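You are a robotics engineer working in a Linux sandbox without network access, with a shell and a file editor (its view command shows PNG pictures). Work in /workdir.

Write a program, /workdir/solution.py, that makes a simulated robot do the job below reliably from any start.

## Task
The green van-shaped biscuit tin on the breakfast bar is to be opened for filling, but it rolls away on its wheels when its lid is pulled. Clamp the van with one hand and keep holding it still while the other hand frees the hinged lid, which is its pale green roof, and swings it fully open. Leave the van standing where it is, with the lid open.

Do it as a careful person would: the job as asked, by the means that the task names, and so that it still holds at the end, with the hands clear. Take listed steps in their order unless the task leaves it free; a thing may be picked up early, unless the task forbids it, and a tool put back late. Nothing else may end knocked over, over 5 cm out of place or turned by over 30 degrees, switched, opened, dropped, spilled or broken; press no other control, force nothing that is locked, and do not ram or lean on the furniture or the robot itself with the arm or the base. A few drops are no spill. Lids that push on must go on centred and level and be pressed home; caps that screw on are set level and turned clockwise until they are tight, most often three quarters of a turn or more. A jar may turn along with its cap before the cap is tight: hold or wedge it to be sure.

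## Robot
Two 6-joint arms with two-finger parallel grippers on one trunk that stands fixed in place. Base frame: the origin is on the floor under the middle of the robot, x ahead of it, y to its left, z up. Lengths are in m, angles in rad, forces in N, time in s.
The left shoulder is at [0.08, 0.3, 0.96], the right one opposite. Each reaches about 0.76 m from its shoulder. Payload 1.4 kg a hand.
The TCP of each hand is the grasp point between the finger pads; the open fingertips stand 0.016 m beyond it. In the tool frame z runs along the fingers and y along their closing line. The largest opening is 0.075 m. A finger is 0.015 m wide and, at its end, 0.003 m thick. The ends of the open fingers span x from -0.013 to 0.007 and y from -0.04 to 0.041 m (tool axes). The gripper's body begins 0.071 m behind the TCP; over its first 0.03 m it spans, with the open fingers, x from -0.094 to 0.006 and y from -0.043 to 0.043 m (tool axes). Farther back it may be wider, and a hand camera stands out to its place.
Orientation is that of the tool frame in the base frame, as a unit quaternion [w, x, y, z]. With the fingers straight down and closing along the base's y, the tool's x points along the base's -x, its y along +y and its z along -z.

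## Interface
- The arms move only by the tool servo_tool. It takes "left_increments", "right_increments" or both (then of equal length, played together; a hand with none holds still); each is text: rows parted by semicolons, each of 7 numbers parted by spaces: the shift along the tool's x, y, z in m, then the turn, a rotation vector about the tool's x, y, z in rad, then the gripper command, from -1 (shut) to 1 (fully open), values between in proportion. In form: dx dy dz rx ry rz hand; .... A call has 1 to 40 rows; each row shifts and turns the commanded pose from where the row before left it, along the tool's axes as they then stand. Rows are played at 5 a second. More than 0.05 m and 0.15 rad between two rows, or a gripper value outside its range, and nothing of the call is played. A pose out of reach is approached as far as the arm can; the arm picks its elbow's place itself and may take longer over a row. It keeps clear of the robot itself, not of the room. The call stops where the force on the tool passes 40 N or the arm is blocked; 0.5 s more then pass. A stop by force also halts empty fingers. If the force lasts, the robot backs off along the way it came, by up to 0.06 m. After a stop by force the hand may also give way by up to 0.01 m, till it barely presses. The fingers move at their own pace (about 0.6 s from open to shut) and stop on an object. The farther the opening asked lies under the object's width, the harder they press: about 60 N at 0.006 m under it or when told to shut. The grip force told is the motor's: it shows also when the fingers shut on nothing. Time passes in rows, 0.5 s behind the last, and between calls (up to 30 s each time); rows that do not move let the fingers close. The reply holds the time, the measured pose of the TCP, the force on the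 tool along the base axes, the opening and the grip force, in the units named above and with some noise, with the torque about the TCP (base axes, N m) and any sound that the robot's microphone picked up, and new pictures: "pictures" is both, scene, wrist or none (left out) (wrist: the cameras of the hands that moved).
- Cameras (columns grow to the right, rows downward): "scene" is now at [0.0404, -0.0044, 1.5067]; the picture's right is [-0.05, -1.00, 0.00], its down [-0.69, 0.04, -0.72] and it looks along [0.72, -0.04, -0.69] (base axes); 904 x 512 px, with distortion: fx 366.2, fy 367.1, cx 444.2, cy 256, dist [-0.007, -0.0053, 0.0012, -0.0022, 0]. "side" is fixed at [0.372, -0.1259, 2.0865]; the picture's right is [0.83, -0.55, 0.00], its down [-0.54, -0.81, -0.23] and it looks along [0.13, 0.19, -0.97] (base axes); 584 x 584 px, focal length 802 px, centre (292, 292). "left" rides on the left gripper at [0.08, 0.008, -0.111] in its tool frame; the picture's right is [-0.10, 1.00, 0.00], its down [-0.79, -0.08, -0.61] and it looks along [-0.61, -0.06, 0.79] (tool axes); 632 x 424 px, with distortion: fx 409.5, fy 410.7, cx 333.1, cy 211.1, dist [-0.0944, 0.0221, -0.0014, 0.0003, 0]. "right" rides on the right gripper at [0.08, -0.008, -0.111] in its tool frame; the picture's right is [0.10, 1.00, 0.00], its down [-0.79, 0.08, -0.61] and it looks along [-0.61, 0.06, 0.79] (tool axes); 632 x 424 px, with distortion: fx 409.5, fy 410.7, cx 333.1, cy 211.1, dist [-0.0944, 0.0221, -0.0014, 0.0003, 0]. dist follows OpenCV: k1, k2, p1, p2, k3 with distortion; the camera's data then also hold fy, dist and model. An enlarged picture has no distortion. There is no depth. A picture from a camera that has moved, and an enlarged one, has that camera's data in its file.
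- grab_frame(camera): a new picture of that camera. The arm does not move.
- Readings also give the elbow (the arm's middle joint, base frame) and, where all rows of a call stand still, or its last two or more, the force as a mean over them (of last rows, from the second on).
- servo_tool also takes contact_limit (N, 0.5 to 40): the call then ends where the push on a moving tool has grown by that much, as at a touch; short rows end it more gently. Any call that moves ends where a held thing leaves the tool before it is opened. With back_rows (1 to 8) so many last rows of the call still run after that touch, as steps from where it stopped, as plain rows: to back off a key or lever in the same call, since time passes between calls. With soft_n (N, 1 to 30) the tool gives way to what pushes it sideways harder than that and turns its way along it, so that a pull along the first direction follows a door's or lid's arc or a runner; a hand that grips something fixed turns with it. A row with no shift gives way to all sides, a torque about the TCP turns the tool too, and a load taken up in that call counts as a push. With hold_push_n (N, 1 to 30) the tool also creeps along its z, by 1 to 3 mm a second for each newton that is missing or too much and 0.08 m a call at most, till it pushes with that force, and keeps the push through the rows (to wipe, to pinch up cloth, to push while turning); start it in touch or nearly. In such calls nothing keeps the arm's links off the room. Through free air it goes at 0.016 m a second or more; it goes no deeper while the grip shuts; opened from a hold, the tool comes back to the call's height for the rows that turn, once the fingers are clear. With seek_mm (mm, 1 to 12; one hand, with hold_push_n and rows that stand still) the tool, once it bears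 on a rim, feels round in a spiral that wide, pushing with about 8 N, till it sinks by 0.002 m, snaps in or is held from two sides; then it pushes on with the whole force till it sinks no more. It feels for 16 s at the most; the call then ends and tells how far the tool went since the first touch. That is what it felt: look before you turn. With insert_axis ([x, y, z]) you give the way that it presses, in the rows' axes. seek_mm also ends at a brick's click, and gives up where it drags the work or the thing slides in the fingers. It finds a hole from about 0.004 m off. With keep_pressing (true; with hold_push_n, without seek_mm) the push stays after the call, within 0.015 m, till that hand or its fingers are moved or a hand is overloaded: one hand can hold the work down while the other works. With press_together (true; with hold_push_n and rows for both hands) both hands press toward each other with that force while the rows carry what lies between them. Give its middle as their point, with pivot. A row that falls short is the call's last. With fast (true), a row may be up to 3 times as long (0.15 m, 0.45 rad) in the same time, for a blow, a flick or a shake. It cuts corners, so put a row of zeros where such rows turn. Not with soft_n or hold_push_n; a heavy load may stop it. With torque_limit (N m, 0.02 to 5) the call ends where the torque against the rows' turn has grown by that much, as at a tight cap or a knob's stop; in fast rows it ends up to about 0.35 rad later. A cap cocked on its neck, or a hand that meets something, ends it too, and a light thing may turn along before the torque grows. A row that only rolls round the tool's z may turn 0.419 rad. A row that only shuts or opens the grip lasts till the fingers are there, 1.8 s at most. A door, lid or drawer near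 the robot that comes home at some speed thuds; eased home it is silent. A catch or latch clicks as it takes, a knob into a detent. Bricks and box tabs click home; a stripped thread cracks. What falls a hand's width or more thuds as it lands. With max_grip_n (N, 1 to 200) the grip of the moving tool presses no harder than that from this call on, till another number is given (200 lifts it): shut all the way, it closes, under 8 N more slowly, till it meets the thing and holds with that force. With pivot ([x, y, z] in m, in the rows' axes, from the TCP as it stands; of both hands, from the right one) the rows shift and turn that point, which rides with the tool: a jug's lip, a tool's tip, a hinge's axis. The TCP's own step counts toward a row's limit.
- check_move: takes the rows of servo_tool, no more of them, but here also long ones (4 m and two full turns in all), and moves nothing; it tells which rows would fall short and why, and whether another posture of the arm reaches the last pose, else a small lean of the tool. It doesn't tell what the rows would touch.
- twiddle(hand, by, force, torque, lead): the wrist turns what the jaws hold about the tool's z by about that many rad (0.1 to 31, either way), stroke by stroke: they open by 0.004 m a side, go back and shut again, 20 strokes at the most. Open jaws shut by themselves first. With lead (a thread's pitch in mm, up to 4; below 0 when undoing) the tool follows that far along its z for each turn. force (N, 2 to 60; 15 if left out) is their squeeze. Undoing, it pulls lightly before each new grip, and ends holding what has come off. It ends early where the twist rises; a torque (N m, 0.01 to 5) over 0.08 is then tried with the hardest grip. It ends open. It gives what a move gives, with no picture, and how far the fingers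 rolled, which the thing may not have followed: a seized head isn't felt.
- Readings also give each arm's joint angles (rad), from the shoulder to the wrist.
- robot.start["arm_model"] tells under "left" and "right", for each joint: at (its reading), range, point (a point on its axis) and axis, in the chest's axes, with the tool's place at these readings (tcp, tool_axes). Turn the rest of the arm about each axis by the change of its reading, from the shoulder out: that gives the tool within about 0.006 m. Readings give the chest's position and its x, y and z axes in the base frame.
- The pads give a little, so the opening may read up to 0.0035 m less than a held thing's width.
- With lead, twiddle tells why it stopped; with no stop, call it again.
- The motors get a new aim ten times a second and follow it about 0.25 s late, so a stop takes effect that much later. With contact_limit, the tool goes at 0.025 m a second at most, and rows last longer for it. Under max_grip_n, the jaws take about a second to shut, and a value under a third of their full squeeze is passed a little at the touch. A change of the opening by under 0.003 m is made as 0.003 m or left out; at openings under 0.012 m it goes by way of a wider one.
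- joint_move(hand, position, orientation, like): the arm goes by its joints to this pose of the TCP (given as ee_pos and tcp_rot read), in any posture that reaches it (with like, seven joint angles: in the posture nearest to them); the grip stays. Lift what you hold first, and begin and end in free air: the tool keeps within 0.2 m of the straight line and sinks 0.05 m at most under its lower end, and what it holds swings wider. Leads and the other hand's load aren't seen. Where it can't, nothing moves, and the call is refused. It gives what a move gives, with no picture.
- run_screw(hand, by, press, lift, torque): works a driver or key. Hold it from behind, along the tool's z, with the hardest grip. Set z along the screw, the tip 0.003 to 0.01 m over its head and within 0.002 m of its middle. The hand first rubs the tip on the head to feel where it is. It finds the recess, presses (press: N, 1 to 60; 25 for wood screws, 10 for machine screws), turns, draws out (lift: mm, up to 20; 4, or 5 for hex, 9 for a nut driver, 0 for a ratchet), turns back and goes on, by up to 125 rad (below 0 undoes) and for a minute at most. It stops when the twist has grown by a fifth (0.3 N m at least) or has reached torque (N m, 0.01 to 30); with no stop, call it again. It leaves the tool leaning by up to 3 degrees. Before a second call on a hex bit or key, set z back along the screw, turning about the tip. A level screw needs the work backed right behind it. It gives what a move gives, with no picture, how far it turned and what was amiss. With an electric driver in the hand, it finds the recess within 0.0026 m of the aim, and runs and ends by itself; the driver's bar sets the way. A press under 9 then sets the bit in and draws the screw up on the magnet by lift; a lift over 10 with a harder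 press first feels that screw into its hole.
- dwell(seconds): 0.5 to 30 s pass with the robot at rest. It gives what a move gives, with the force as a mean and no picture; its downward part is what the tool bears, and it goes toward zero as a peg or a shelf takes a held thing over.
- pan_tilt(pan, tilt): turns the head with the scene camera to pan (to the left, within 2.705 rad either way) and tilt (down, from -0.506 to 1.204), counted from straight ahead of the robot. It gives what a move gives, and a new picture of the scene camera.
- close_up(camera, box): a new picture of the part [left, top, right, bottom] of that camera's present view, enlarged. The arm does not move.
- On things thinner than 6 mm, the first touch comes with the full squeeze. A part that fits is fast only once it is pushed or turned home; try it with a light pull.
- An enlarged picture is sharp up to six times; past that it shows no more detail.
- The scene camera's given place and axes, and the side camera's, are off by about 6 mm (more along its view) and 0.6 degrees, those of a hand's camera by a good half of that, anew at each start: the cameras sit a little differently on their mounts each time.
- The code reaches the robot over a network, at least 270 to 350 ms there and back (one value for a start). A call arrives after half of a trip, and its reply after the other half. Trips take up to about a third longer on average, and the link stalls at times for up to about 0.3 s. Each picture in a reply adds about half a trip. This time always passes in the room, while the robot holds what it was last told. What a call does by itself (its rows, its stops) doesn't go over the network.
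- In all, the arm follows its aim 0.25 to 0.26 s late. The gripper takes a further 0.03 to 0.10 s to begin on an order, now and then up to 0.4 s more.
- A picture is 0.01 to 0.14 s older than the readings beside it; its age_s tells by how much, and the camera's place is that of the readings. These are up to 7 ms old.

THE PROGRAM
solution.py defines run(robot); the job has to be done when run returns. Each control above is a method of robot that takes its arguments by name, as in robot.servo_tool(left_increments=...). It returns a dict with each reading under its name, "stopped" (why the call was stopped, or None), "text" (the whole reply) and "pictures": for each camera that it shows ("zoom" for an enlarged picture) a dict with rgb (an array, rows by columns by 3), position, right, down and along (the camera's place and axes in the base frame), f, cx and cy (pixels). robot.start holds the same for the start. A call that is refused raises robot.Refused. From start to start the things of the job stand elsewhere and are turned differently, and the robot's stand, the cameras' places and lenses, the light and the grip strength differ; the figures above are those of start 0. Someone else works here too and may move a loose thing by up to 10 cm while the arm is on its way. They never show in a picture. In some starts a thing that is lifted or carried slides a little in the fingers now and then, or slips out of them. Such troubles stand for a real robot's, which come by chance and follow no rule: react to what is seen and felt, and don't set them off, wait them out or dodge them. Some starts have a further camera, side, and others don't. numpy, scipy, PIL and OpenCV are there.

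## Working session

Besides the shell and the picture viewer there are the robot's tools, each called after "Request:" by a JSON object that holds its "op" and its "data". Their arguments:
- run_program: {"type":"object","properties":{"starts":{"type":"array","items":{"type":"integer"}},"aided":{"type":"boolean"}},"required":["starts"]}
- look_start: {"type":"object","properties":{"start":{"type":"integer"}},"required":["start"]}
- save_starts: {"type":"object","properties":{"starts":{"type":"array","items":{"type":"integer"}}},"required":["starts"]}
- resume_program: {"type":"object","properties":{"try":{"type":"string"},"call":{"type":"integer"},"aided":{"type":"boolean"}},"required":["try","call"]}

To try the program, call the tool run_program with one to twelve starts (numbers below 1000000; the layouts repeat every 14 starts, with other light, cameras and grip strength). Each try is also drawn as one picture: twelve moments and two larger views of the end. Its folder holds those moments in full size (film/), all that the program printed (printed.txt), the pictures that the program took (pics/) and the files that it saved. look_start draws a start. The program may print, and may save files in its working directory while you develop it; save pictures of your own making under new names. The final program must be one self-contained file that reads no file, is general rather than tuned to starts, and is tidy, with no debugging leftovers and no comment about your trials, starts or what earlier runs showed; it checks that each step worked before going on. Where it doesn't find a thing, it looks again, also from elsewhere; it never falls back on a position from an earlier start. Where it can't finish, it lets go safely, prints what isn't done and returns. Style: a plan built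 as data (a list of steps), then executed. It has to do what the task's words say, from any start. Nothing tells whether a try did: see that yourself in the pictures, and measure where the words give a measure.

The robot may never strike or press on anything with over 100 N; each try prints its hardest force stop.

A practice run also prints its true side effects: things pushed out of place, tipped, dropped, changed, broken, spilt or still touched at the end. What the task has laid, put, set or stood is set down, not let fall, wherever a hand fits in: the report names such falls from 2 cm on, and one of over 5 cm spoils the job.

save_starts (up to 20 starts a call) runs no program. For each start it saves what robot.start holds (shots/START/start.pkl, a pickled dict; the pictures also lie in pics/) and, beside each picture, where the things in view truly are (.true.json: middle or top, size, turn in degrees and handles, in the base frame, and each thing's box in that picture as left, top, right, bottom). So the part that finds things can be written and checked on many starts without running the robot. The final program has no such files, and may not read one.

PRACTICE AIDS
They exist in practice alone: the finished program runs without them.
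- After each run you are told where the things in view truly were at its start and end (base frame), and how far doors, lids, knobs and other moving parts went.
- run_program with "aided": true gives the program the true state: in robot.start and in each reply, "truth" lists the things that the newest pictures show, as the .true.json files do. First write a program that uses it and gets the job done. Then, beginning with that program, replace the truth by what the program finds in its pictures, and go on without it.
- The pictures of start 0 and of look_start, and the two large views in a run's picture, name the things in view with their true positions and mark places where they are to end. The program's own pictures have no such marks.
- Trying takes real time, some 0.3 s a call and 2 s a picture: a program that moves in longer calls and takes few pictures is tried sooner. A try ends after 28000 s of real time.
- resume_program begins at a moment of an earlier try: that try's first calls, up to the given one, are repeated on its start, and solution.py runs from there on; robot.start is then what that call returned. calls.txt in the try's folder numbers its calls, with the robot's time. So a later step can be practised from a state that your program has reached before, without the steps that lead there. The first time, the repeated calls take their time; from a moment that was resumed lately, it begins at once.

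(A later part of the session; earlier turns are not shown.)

View /workdir/pics/m.png

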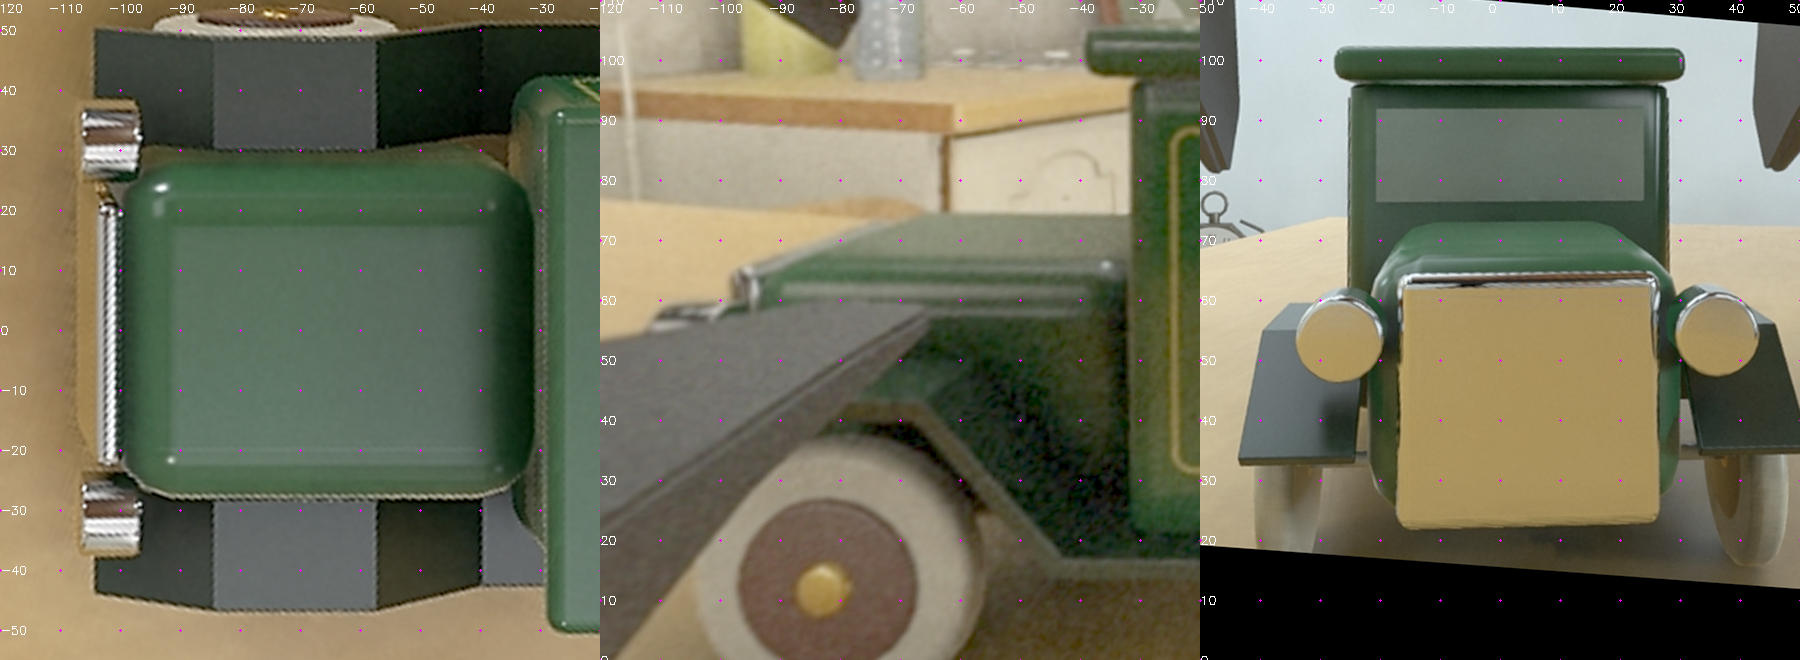

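```bash
cd /workdir/dev && cat vision.py
```

```text
from itertools import product

import cv2
import numpy as np
from scipy.spatial.transform import Rotation

MM = 1e-3
EX, EY, EZ = np.eye(3)


# ---------------------------------------------------------------- geometry

def unit(v):
    v = np.asarray(v, float)
    return v / np.maximum(np.linalg.norm(v, axis=-1, keepdims=True), 1e-12)


def rot(vector):
    return Rotation.from_rotvec(vector).as_matrix()


def rotvec(matrix):
    return Rotation.from_matrix(matrix).as_rotvec()


def pose(turn, place):
    out = np.eye(4)
    out[:3, :3], out[:3, 3] = turn, place
    return out


def axes(z, x):
    """The rotation with this z axis and its x axis as near to x as it can be."""
    z = unit(z)
    x = unit(np.asarray(x, float) - z * np.dot(x, z))
    return np.column_stack([x, np.cross(z, x), z])


def shifted(frame, by):
    return pose(frame[:3, :3], frame[:3, 3] + by)


def nudged(frame, step, about=None):
    """The frame, shifted by step[:3] and turned by step[3:] about a point (its own origin)."""
    about = frame[:3, 3] if about is None else about
    turn = rot(step[3:])
    return pose(turn @ frame[:3, :3], about + turn @ (frame[:3, 3] - about) + step[:3])


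def gap(a, b, about=None):
    """The step that nudges frame a onto frame b."""
    about = a[:3, 3] if about is None else about
    turn = b[:3, :3] @ a[:3, :3].T
    return np.r_[b[:3, 3] - about - turn @ (a[:3, 3] - about), rotvec(turn)]


def apply(frame, points):
    return np.asarray(points) @ frame[:3, :3].T + frame[:3, 3]


# ---------------------------------------------------------------- shapes
# The van's frame: origin on the bar under its middle, x to its rear, z up.
# A mark is a point on a visible edge: place, direction, brighter side, and 1 for a thin line.

LID = np.array([[-35.1, -42.1, 97.1], [103.1, 42.1, 105.1]]) * MM
BODY = np.array([[-29.3, -39.2, 18.0], [99.3, 39.2, 96.5]]) * MM
BONNET = np.array([[-100.8, -27.0, 20.0], [-25.0, 27.0, 66.3]]) * MM
ROOF_PANEL = np.array([[-22.8, 33.3, 105.1], [92.8, 33.3, 105.1],
                       [92.8, -33.3, 105.1], [-22.8, -33.3, 105.1]]) * MM
HINGE = np.array([101.4, 0.0, 98.0]) * MM
VAN_MIDDLE = np.array([0.0, 0.0, 60.0]) * MM
FULLY_OPEN = np.radians(110)


def lid_frame(angle):
    """Takes points of the shut lid to where they are at this opening angle."""
    turn = rot(EY * angle)
    return pose(turn, HINGE - turn @ HINGE)


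def edge_marks(a, b, bright, count, line=0, trim=0.1):
    points = a + (b - a) * np.linspace(trim, 1 - trim, count)[:, None]
    return np.column_stack([points, np.tile(np.r_[unit(b - a), bright, line], (count, 1))])


def patch_marks(corners, counts, line=0, trim=0.1):
    """Marks round a pale rectangle, or along a rectangle drawn as a line."""
    ends = zip(corners, np.roll(corners, -1, axis=0), counts * 2)
    return np.vstack([edge_marks(a, b, unit(corners.mean(0) - (a + b) / 2), n, line, trim)
                      for a, b, n in ends])


def disc_marks(centre, radius, face, outward, count):
    angle = np.linspace(0, 2 * np.pi, count, endpoint=False)[:, None]
    spoke = np.cos(angle) * np.cross(face, EZ) + np.sin(angle) * EZ
    return np.column_stack([centre + radius * spoke, np.cross(face, spoke),
                            outward * spoke, np.zeros(count)])


def outline_marks(box, radius, counts, eye):
    """Marks on the outline of a dark box with rounded edges, as seen from eye."""
    low, high = box[0] + radius, box[1] - radius
    marks = []
    for k in range(3):
        i, j = (k + 1) % 3, (k + 2) % 3
        for si, sj in ((-1, -1), (-1, 1), (1, -1), (1, 1)):
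            core = np.zeros((counts[k], 3))
            core[:, k] = np.linspace(low[k], high[k], counts[k] + 2)[1:-1]
            core[:, i] = high[i] if si > 0 else low[i]
            core[:, j] = high[j] if sj > 0 else low[j]
            along = np.tile(np.eye(3)[k], (counts[k], 1))
            out = unit(np.cross(along, eye - core))
            out *= np.sign(out[:, i] * si + out[:, j] * sj)[:, None]
            keep = (out[:, i] * si > -0.03) & (out[:, j] * sj > -0.03)
            marks.append(np.column_stack([core + radius * out, along, out, np.zeros(counts[k])])[keep])
    return np.vstack(marks)


def crosses(eye, points, box, grow=0.0):
    """Whether the lines from eye to the points pass through the box."""
    way = points - eye
    way = np.where(np.abs(way) < 1e-9, 1e-9, way)
    a, b = (box[0] - grow - eye) / way, (box[1] + grow - eye) / way
    return np.maximum(np.minimum(a, b).max(1), 0) < np.minimum(np.maximum(a, b).min(1), 1)


def facing(marks, face, eye):
    return marks[unit(eye - marks[:, :3]) @ face > 0.2]


def carried(frame, marks):
    turn = frame[:3, :3].T
    return np.column_stack([apply(frame, marks[:, :3]), marks[:, 3:6] @ turn, marks[:, 6:9] @ turn, marks[:, 9]])


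def prints():
    """The printed and plated patterns of the van's body, each with the way that it faces."""
    def front(x, y, low, high):
        return np.array([[x, y, low], [x, -y, low], [x, -y, high], [x, y, high]]) * MM

    def flank(y, a, b, low, high):
        return np.array([[a, y, low], [b, y, low], [b, y, high], [a, y, high]]) * MM

    found = [(patch_marks(front(-30.0, 32.6, 67.7, 90.5), (14, 8)), -EX),
             (patch_marks(front(-106.3, 21.8, 23.1, 66.0), (8, 8)), -EX)]
    for side in (1, -1):
        border = patch_marks(flank(39.8 * side, -21.4, 91.0, 35.0, 88.8), (36, 20), line=1, trim=0.06)
        border = border[np.hypot(border[:, 0] - 64 * MM, border[:, 2] - 21 * MM) > 24 * MM]
        window = patch_marks(flank(39.8 * side, 55.1, 86.7, 60.5, 84.4), (6, 5), trim=0.2)
        hubs = [disc_marks(np.array([x, 48.8 * side, 21.0]) * MM, 13.5 * MM, side * EY, 1, 20)
                for x in (-70.5, 63.9)]
        found += [(marks, side * EY) for marks in [border, window] + hubs]
        found.append((disc_marks(np.array([-111.3, 30.8 * side, 56.5]) * MM, 7 * MM, -EX, -1, 12), -EX))
    return found


PRINTS = prints()


def lid_marks(eye, angle=0.0):
    frame = lid_frame(angle)
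    eye = apply(np.linalg.inv(frame), eye)
    marks = np.vstack([outline_marks(LID, 3.5 * MM, (24, 14, 3), eye),
                       facing(patch_marks(ROOF_PANEL, (20, 12)), EZ, eye)])
    return carried(frame, marks)


def body_marks(eye):
    outline = outline_marks(BODY, 5.5 * MM, (12, 8, 12), eye)
    marks = np.vstack([outline[outline[:, 2] > 50 * MM]] + [facing(m, face, eye) for m, face in PRINTS])
    hidden = crosses(eye, marks[:, :3], BODY, -3 * MM) | crosses(eye, marks[:, :3], BONNET, -2 * MM)
    return marks[~hidden]


def van_marks(eye):
    """The marks of the shut van that show from eye."""
    lid, body = lid_marks(eye), body_marks(eye)
    beyond = eye + 3 * (lid[:, :3] - eye)
    on_outline = lid[:, 2] < LID[1, 2] - 1e-5
    return np.vstack([lid[~(on_outline & crosses(eye, beyond, BODY, MM))],
                      body[~crosses(eye, body[:, :3], LID)]])


# One finger's outline in the tool frame, y counted outward from its pad.
FINGER_EDGES = np.array([[[12.1, 18.2, -54.2], [8.8, 5.6, -15.2]], [[8.8, 5.6, -15.2], [6.6, 2.5, 12.9]],
                         [[-5.1, 0, 15.9], [-17.6, 0, 1.9]], [[-17.6, 0, 1.9], [-41.2, 0, -35.3]]]) * MM
FINGER_HULL = np.array([[6.6, 0, 14], [6.6, 3, 14], [-5, 0, 16], [13, 0, -65],
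                        [13, 24, -65], [12, 20, -52], [-60, 0, -65]]) * MM


def finger_points(points, side, width):
    return (points + EY * width / 2) * [1, side, 1]


def finger_marks(width):
    return np.vstack([edge_marks(*finger_points(edge, side, width), EY * side * outward, 12, trim=0.12)
                      for side in (-1, 1) for edge, outward in zip(FINGER_EDGES, (1, 1, -1, -1))])


# ---------------------------------------------------------------- pictures

class Picture:
    """A picture without distortion, to which shapes are fitted by their edges."""

    def __init__(self, shot):
        self.lens = np.array([[shot['f'], 0, shot['cx']], [0, shot.get('fy', shot['f']), shot['cy']], [0, 0, 1.0]])
        self.rgb = np.ascontiguousarray(shot['rgb'], np.uint8)
        if shot.get('dist') is not None:
            self.rgb = cv2.undistort(self.rgb, self.lens, np.asarray(shot['dist'], float))
        self.camera = pose(axes(shot['along'], shot['right']), shot['position'])
        # Green paint and fingers are dark in red light; nearly all else is bright in it.
        self.light = cv2.GaussianBlur(np.sqrt(self.rgb[:, :, 0].astype(np.float32) + 6), (0, 0), 0.8)
        self.size = np.array(self.light.shape[::-1])
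        self.free = np.ones(self.light.shape, np.uint8)

    def pixels(self, camera, points):
        seen = (np.atleast_2d(points) - camera[:3, 3]) @ camera[:3, :3]
        return seen[:, :2] / np.maximum(seen[:, 2:], 0.005) * np.diag(self.lens)[:2] + self.lens[:2, 2]

    def rays(self, pixels):
        pixels = np.atleast_2d(pixels)
        return unit(np.column_stack([pixels, np.ones(len(pixels))]) @ np.linalg.inv(self.lens).T)

    def hide_fingers(self, mount, width):
        for side in (-1, 1):
            corners = self.pixels(mount, finger_points(FINGER_HULL, side, width))
            cv2.fillConvexPoly(self.free, cv2.convexHull(np.round(corners).astype(np.int32)), 0)
        self.free = cv2.erode(self.free, np.ones((9, 9), np.uint8))

    def lay(self, camera, marks):
        """Where marks fall, and the unit normals there, toward their brighter side."""
        at = self.pixels(camera, marks[:, :3])
        normal = unit(self.pixels(camera, marks[:, :3] + 1e-4 * marks[:, 3:6]) - at)[:, ::-1] * [-1, 1]
        bright = self.pixels(camera, marks[:, :3] + 1e-4 * marks[:, 6:9]) - at
        return at, normal * np.where((bright * normal).sum(1) < 0, -1, 1)[:, None]

    def in_view(self, at):
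        cell = np.clip(np.round(at), 0, self.size - 1).astype(int)
        return (at > 4).all(1) & (at < self.size - 5).all(1) & (self.free[cell[:, 1], cell[:, 0]] > 0)

    def edges_near(self, at, normal, is_line, reach, line_px):
        """For each mark, the distance along its normal to the best edge, and how clear that is."""
        steps = np.arange(-reach - 4, reach + 4.01, 0.5)
        profile = 0
        for aside in (-2, 0, 2):
            probe = (at + aside * normal[:, ::-1] * [-1, 1])[:, None] + steps[None, :, None] * normal[:, None]
            profile = profile + cv2.remap(self.light, probe.astype(np.float32), None, cv2.INTER_LINEAR,
                                          borderMode=cv2.BORDER_REPLICATE) / 3

        def moved(by):
            return profile[:, 8 + by:len(steps) - 8 + by]

        half = int(np.clip(2 * line_px + 3, 4, 8))
        ridge = 2 * moved(0) - moved(half) - moved(-half) - 0.5 * np.abs(moved(half) - moved(-half))
        answer = np.where(is_line[:, None], ridge, moved(3) - moved(-3))
        before, here, after = answer[:, :-2], answer[:, 1:-1], answer[:, 2:]
        steps = steps[9:-9]
        peak = np.where((here > before) & (here >= after), here, 0)
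        best = np.arange(len(at)), (np.minimum(peak, 2.5) * np.exp(-0.7 * (steps / reach) ** 2)).argmax(1)
        bend = np.minimum(before[best] - 2 * here[best] + after[best], -1e-6)
        distance = steps[best[1]] + 0.5 * np.clip(0.5 * (before[best] - after[best]) / bend, -1, 1)
        return distance, np.clip((peak[best] - 0.25) / 0.5, 0, 1)

    def refine(self, shape, camera, prior, spread, about, reaches=(10, 7, 5, 4, 3, 3)):
        """Moves the camera, in the shape's frame, till the shape's marks lie on edges.

        Gives the camera, the number of marks that agree, and the number in view."""
        stiffness = np.diag(np.repeat(spread, 3) ** -2.0)
        agree, count = 0.0, 0
        for reach in reaches:
            marks = shape(camera[:3, 3])
            marks = marks[self.in_view(self.pixels(camera, marks[:, :3]))]
            count = len(marks)
            if count < 10:
                return camera, 0.0, count
            at, normal = self.lay(camera, marks)
            line_px = MM * self.lens[0, 0] / np.linalg.norm(camera[:3, 3] - marks[:, :3].mean(0))
            distance, clear = self.edges_near(at, normal, marks[:, 9] > 0, reach, line_px)
            slope = np.column_stack([((self.pixels(nudged(camera, 1e-5 * e, about), marks[:, :3]) - at)
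                                      * normal).sum(1) / 1e-5 for e in np.eye(6)])
            step, pull = np.zeros(6), stiffness @ gap(camera, prior, about)
            for power in (1, 1, 1, 2, 2, 2):
                weight = clear / (1 + ((distance - slope @ step) / max(0.7, reach / 4)) ** 2) ** power
                step = np.linalg.solve(slope.T @ (slope * weight[:, None]) + stiffness,
                                       slope.T @ (weight * distance) + pull)
            camera = nudged(camera, step, about)
            agree = clear[np.abs(distance - slope @ step) < 1.5].sum()
        return camera, agree, count

    def guesses(self, shape, camera, about, span, rolls, scales, orbits, keep=6):
        """Cameras near the given one for which the shape falls roughly on edges."""
        cell, ways = 3, 16
        small = cv2.resize(self.light, None, fx=1 / cell, fy=1 / cell, interpolation=cv2.INTER_AREA)
        gx, gy = cv2.Sobel(small, cv2.CV_32F, 1, 0) / 4, cv2.Sobel(small, cv2.CV_32F, 0, 1) / 4
        free = cv2.resize(self.free, small.shape[::-1], interpolation=cv2.INTER_NEAREST)
        n = span // cell
        maps = []
        for angle in np.arange(ways) * 2 * np.pi / ways:
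            c, s = np.cos(angle), np.sin(angle)
            edge = (np.clip(gx * c + gy * s - np.abs(gy * c - gx * s), 0, 1.2) * free).astype(np.float32)
            maps.append(np.pad(cv2.GaussianBlur(cv2.dilate(edge, np.ones((2, 2))), (0, 0), 0.8), 2 * n))
        away = camera[:3, 3] - about
        found = []
        for roll, scale, across, upward in product(rolls, scales, orbits, orbits):
            turn = unit(away) * roll + camera[:3, :2] @ [across, upward]
            trial = nudged(camera, np.r_[away * (scale - 1), turn], about)
            marks = shape(trial[:3, 3])
            at, normal = self.lay(trial, marks)
            way = np.round(np.arctan2(normal[:, 1], normal[:, 0]) * ways / (2 * np.pi)).astype(int)
            votes = np.zeros((2 * n + 1, 2 * n + 1), np.float32)
            for (x, y), k, line in zip(np.round((at - 1) / cell).astype(int) + n, way, marks[:, 9]):
                if 0 <= x < small.shape[1] + 2 * n and 0 <= y < small.shape[0] + 2 * n:
                    for side in ((k, k + ways // 2) if line else (k,)):
                        votes += maps[side % ways][y:y + 2 * n + 1, x:x + 2 * n + 1] * (0.7 if line else 1)
            row, column = np.unravel_index(votes.argmax(), votes.shape)
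            middle = self.pixels(trial, about)[0]
            old, new = self.rays([middle, middle + cell * np.array([column - n, row - n])])
            found.append((votes.max(), pose(trial[:3, :3] @ rot(np.cross(new, old)), trial[:3, 3])))
        return [trial for _, trial in sorted(found, key=lambda f: -f[0])[:keep]]

    def fit(self, shape, camera, spread, about, span, rolls=(0,), scales=(1,), orbits=(0,)):
        """The best of refine() from the given camera and from the guesses round it."""
        starts = [camera] + self.guesses(shape, camera, about, span, rolls, scales, orbits)
        fits = [self.refine(shape, start, camera, spread, about) for start in starts]
        return max(fits, key=lambda f: f[1] - 0.25 * f[2])
```

```bash
cd /workdir/dev && cat motion.py && cat e4.py && cat e5.py && cat mk.sh && ls . ../runs
```

```text
# ---------------------------------------------------------------- arms

class Failed(Exception):
    """A step did not work."""


JOINTS = [0, 1, 3, 4, 5, 6]
OPEN = 0.075


def read_pose(reply, hand):
    w, x, y, z = reply[hand + '_tcp_rot']
    return pose(Rotation.from_quat([x, y, z, w]).as_matrix(), reply[hand + '_ee_pos'])


def line(a, b, step=0.03, turn=0.1):
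    """Poses from a (left out) to b in even steps."""
    way = gap(a, b)
    count = int(max(1, np.ceil(np.linalg.norm(way[:3]) / step), np.ceil(np.linalg.norm(way[3:]) / turn)))
    return [nudged(a, way * k / count) for k in range(1, count + 1)]


class Arm:
    """One arm's kinematics, and what is known of how its hand lies off its readings."""

    def __init__(self, hand, start):
        model, chest = start['arm_model'][hand], pose(np.array(start['chest axes']).T, start['chest position'])
        self.hand = hand
        self.zero = np.array(model['at'])[JOINTS]
        self.limits = np.array(model['range'])[JOINTS]
        self.pivots = apply(chest, np.array(model['point'])[JOINTS])
        self.spins = unit(np.array(model['axis'])[JOINTS]) @ chest[:3, :3].T
        self.home = chest @ pose(axes(model['tool_axes'][2], model['tool_axes'][0]), model['tcp'])
        self.note(start)
        self.aim = self.read            # the commanded pose
        self.opening = OPEN             # the commanded opening
        self.lead = np.zeros(6)         # how far the aim has to lie past a goal
        self.bend = np.zeros(6)         # true joint angles less the read ones
        self.offset = np.zeros(3)       # what then remains of the hand's place
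        self.mount = None               # the hand's camera in the tool frame

    def note(self, reply):
        self.read = read_pose(reply, self.hand)
        self.angles = np.array(reply[self.hand + '_joint angles'])[JOINTS]
        self.width = reply[self.hand + '_width']
        self.squeeze = reply[self.hand + '_gripper_force']
        self.force = np.array(reply[self.hand + '_contact_force'])

    def links(self, angles):
        frames, frame = [], np.eye(4)
        for pivot, turn in zip(self.pivots, rot(self.spins * (angles - self.zero)[:, None])):
            frame = frame @ pose(turn, pivot - turn @ pivot)
            frames.append(frame)
        return frames

    def tool(self, angles):
        return self.links(angles)[-1] @ self.home

    def jacobian(self, angles):
        frames = self.links(angles)
        tool = frames[-1] @ self.home
        spins = np.array([f[:3, :3] @ s for f, s in zip(frames, self.spins)])
        pivots = np.array([apply(f, p) for f, p in zip(frames, self.pivots)])
        return tool, np.vstack([np.cross(spins, tool[:3, 3] - pivots).T, spins.T])

    def solve(self, goal, seed=None):
        """Joint angles for a tool pose, and by how much they miss it."""
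        angles = np.array(self.angles if seed is None else seed, float)
        weights = np.repeat([1.0, 0.2], 3)
        low, high = self.limits[:, 0] + 0.004, self.limits[:, 1] - 0.004
        for _ in range(80):
            tool, slope = self.jacobian(angles)
            miss, slope = gap(tool, goal) * weights, slope * weights[:, None]
            if np.linalg.norm(miss) < 2e-5:
                break
            push = slope.T @ miss
            slope[:, ((angles <= low) & (push < 0)) | ((angles >= high) & (push > 0))] = 0
            step = np.linalg.solve(slope.T @ slope + 2e-4 * np.eye(6), slope.T @ miss)
            angles = np.clip(angles + step * min(1, 0.3 / max(np.abs(step).max(), 1e-9)), low, high)
        return angles, np.linalg.norm(miss)

    def true(self, read=None):
        """Where the hand truly is at these readings."""
        read = self.read if read is None else read
        angles, _ = self.solve(read)
        return shifted(self.tool(angles + self.bend) @ np.linalg.inv(self.tool(angles)) @ read, self.offset)

    def as_read(self, goal, seed=None):
        """What the readings say when the hand is truly at the goal."""
        goal = shifted(goal, -self.offset)
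        angles, _ = self.solve(goal, seed)
        return self.tool(angles - self.bend) @ np.linalg.inv(self.tool(angles)) @ goal

    def learn(self, seen):
        """Takes in that the hand is now truly at this pose; its turn is put down to the wrist."""
        for _ in range(4):
            slope = self.jacobian(self.angles + self.bend)[1][3:, 3:]
            miss = gap(self.true(), seen)[3:]
            self.bend[3:] += np.linalg.solve(slope.T @ slope + 1e-3 * np.eye(3), slope.T @ miss)
        self.offset = self.offset + gap(self.true(), seen)[:3]

    def rows(self, path, openings):
        text, last = [], self.aim
        for aim, opening in zip(path, openings):
            step = np.linalg.inv(last) @ aim
            numbers = np.r_[step[:3, 3], rotvec(step[:3, :3]), 2 * opening / OPEN - 1]
            text.append(' '.join('%.5f' % number for number in numbers))
            last = aim
        return ';'.join(text)

    def sweep(self, start, goal, seed=None):
        """Poses from start to goal along a straight line of the joints."""
        first, _ = self.solve(start)
        last, _ = self.solve(goal, first if seed is None else seed)
        fine = [self.tool(first + (last - first) * k) for k in np.linspace(0, 1, 61)]
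        steps = np.array([gap(a, b) for a, b in zip(fine, fine[1:])])
        cost = np.maximum(np.linalg.norm(steps[:, :3], axis=1) / 0.03, np.linalg.norm(steps[:, 3:], axis=1) / 0.1)
        run = np.r_[0, np.cumsum(cost)]
        marks = np.interp(np.linspace(0, run[-1], int(run[-1]) + 2), run, np.linspace(0, 1, 61))
        return [self.tool(first + (last - first) * k) for k in marks]


class Rig:
    """The robot: plays paths and keeps the arms' state."""

    def __init__(self, robot):
        self.robot = robot
        self.reply = robot.start
        self.arms = {hand: Arm(hand, robot.start) for hand in ('left', 'right')}

    def note(self, reply):
        self.reply = reply
        for arm in self.arms.values():
            arm.note(reply)
        return reply

    def play(self, paths, openings=None, **options):
        """Plays the arms' paths of aims together; gives why they were stopped, or None."""
        count = max(len(path) for path in paths.values())
        paths = {arm: list(path) + [path[-1]] * (count - len(path)) for arm, path in paths.items()}
        openings = {arm: np.broadcast_to((openings or {}).get(arm, arm.opening), count) for arm in paths}
        for k in range(0, count, 40):
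            rows = {arm.hand + '_increments': arm.rows(path[k:k + 40], openings[arm][k:k + 40])
                    for arm, path in paths.items()}
            stopped = self.note(self.robot.servo_tool(**rows, **options))['stopped']
            for arm, path in paths.items():
                arm.aim, arm.opening = path[k:k + 40][-1], openings[arm][k:k + 40][-1]
                if stopped:
                    arm.aim, arm.lead = arm.read, np.zeros(6)
            if stopped:
                return stopped
        return None

np.set_printoptions(precision=1,suppress=True,linewidth=200)
def show(g,arm,V,tag):
    T=np.linalg.inv(V)@arm.true(); e=gap(arm.aim,arm.read); R=V[:3,:3].T
    print(tag,arm.hand,'t=%.1f'%g.reply['time_s'],'at',T[:3,3]*1e3,'lag',R@e[:3]*1e3,R@np.degrees(e[3:]),'F',R@arm.force,'w %.1f'%(arm.width*1e3),arm.squeeze,g.reply['stopped'] or '', [l for l in g.reply['text'].split('\n') if 'sound' in l or 'reach' in l or 'hear' in l])
def truth(r):
    return [(x['name'][:8],x['centre'],x.get('yaw'),x.get('tilt'),x.get('now')) for x in r.get('truth',[]) if 'tin' in x['name']]
def sight(g,arm,V,wide=False,shape=van_marks,learn=True):
    r=g.robot.grab_frame(camera=arm.hand); P=Picture(r['pictures'][arm.hand]); P.hide_fingers(arm.mount,arm.width)
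    C0=np.linalg.inv(V)@arm.true()@arm.mount
    if wide: C,a,n=P.fit(shape,C0,(.02,.07),VAN_MIDDLE,100,(-.1,-.05,0,.05,.1),(.9,.95,1,1.05,1.1),(-.06,0,.06))
    else: C,a,n=P.fit(shape,C0,(.008,.025),VAN_MIDDLE,45,(-.03,0,.03),(.97,1,1.03))
    T=C@np.linalg.inv(arm.mount); d=gap(np.linalg.inv(V)@arm.true(),T)
    print('  sight',arm.hand,round(a),n,'at',T[:3,3]*1e3,'corr',d[:3]*1e3,np.degrees(d[3:]),truth(r))
    if learn: arm.learn(V@T)
    return T
def go(g,arm,goal,step=.02,settle=2,op=None,**kw):
    want=arm.as_read(goal)
    g.play({arm:line(arm.aim,nudged(want,arm.lead),step)},None if op is None else {arm:op},**kw)
    for k in range(settle):
        e=gap(arm.read,want)
        if np.linalg.norm(e[:3])<.0008: break
        arm.lead=arm.lead+e*.8
        g.play({arm:[nudged(want,arm.lead)]*2})
def hold_pose(V,x,z,e=30):
    e=np.radians(e); return V@pose(axes([np.cos(e),0,-np.sin(e)],-EZ),[x,0,z])
def lid_pose(V,x,y,z,yaw=.1): return V@pose(axes([np.sin(yaw),-np.cos(yaw),0],EX),[x,y,z])
def setup(robot):
    g=Rig(robot); L,R=g.arms['left'],g.arms['right']
    t=[x for x in robot.start['truth'] if x['name'].startswith('van')][0]
    V=pose(rot(EZ*np.radians(t['yaw'])),np.r_[t['centre'][:2],.92])
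    for arm in (L,R):
        P=Picture(robot.start['pictures'][arm.hand]); m0=np.linalg.inv(arm.read)@P.camera
        arm.mount,a,n=P.refine(lambda e:finger_marks(arm.width),m0,m0,(.0035,.005),m0[:3,3],(45,30,15,8,5,3,3))
    def rise(arm):
        A=arm.aim; out=line(A,shifted(A,[0,0,1.0-A[2,3]])) if A[2,3]<0.995 else []
        B=out[-1] if out else A
        side=np.cross(EZ,unit((B[:3,3]-arm.pivots[0])*[1,1,0]))
        return out+line(B,pose(rot(-side*0.6)@B[:3,:3],[B[0,3],B[1,3],1.12]))
    g.play({a:rise(a) for a in (L,R)})
    g.play({L:L.sweep(L.aim,lid_pose(V,.06,.13,.125),[0.5,0.2,1.8,-0.5,1.57,-1]),R:R.sweep(R.aim,hold_pose(V,-.17,.125))})
    sight(g,R,V,True); sight(g,L,V,True)
    go(g,R,hold_pose(V,-.115,.095),settle=0); sight(g,R,V)
    go(g,R,hold_pose(V,-.07,.07),settle=1); sight(g,R,V)
    go(g,R,hold_pose(V,-.056,.060),step=.006); sight(g,R,V); show(g,R,V,'there')
    go(g,R,hold_pose(V,-.056,.060),step=.006); show(g,R,V,'there')
    g.play({R:[R.aim]*8},{R:np.array([.068,.062,.056,.05,0,0,0,0])}); show(g,R,V,'shut'); sight(g,R,V,learn=False)
    go(g,L,lid_pose(V,-.04,.085,.10),settle=0,op=.03); sight(g,L,V)
    go(g,L,lid_pose(V,-.04,.060,.099),settle=1); sight(g,L,V)
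    go(g,L,lid_pose(V,-.0385,.036,.099),step=.008); sight(g,L,V); show(g,L,V,'in')
    go(g,L,lid_pose(V,-.0355,.036,.101),step=.008,settle=1); sight(g,L,V); show(g,L,V,'against'); show(g,R,V,'   ')
    g.play({L:[L.aim]*8},{L:np.array([.024,.018,.012,.006,0,0,0,0])}); show(g,L,V,'pinch'); sight(g,L,V,learn=False)
    return g,L,R,V
def zoom(g,cam,X,h):
    P=Picture(g.robot.start['pictures'][cam]); u,v=P.pixels(P.camera,X)[0]; W,H=P.size; k=H/W
    u=np.clip(u,h,W-h); v=np.clip(v,h*k,H-h*k)
    return g.robot.close_up(camera=cam,box=[int(u-h),int(v-h*k),int(u+h),int(v+h*k)])
def run(robot):
    g,L,R,V=setup(robot)
    zoom(g,'scene',apply(V,[-.02,0,.09]),90); zoom(g,'side',apply(V,[-.03,0,.09]),70)
    A=L.aim; Vi=np.linalg.inv(V)
    for k in range(1,9):
        g.play({L:line(L.aim,V@lid_frame(np.radians(2*k))@Vi@A,.002)+[V@lid_frame(np.radians(2*k))@Vi@A]},pictures='scene')
        show(g,L,V,'lift%d'%(2*k)); show(g,R,V,'     '); print('      ',truth(g.reply))
    zoom(g,'scene',apply(V,[-.02,0,.09]),90); robot.grab_frame(camera='left'); robot.grab_frame(camera='right')
#!/bin/bash
cd /workdir/dev; cat vision.py motion.py "$@" > ../solution.py
.:
M.pkl
base.py
c1.pkl
c1.py
c2.py
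e1.py
e2.py
e3.py
e4.py
e5.py
f1.py
f2.py
f3.py
fit0.py
g1.py
g2.py
kin.py
mk.sh
mont.py
motion.py
ortho.py
reach.py
t1.py
util.py
vision.py

../runs:
002_start5
003_start0
004_start0
005_start0
005_start12
005_start3
005_start7
005_start8
006_start3
008_start0
```

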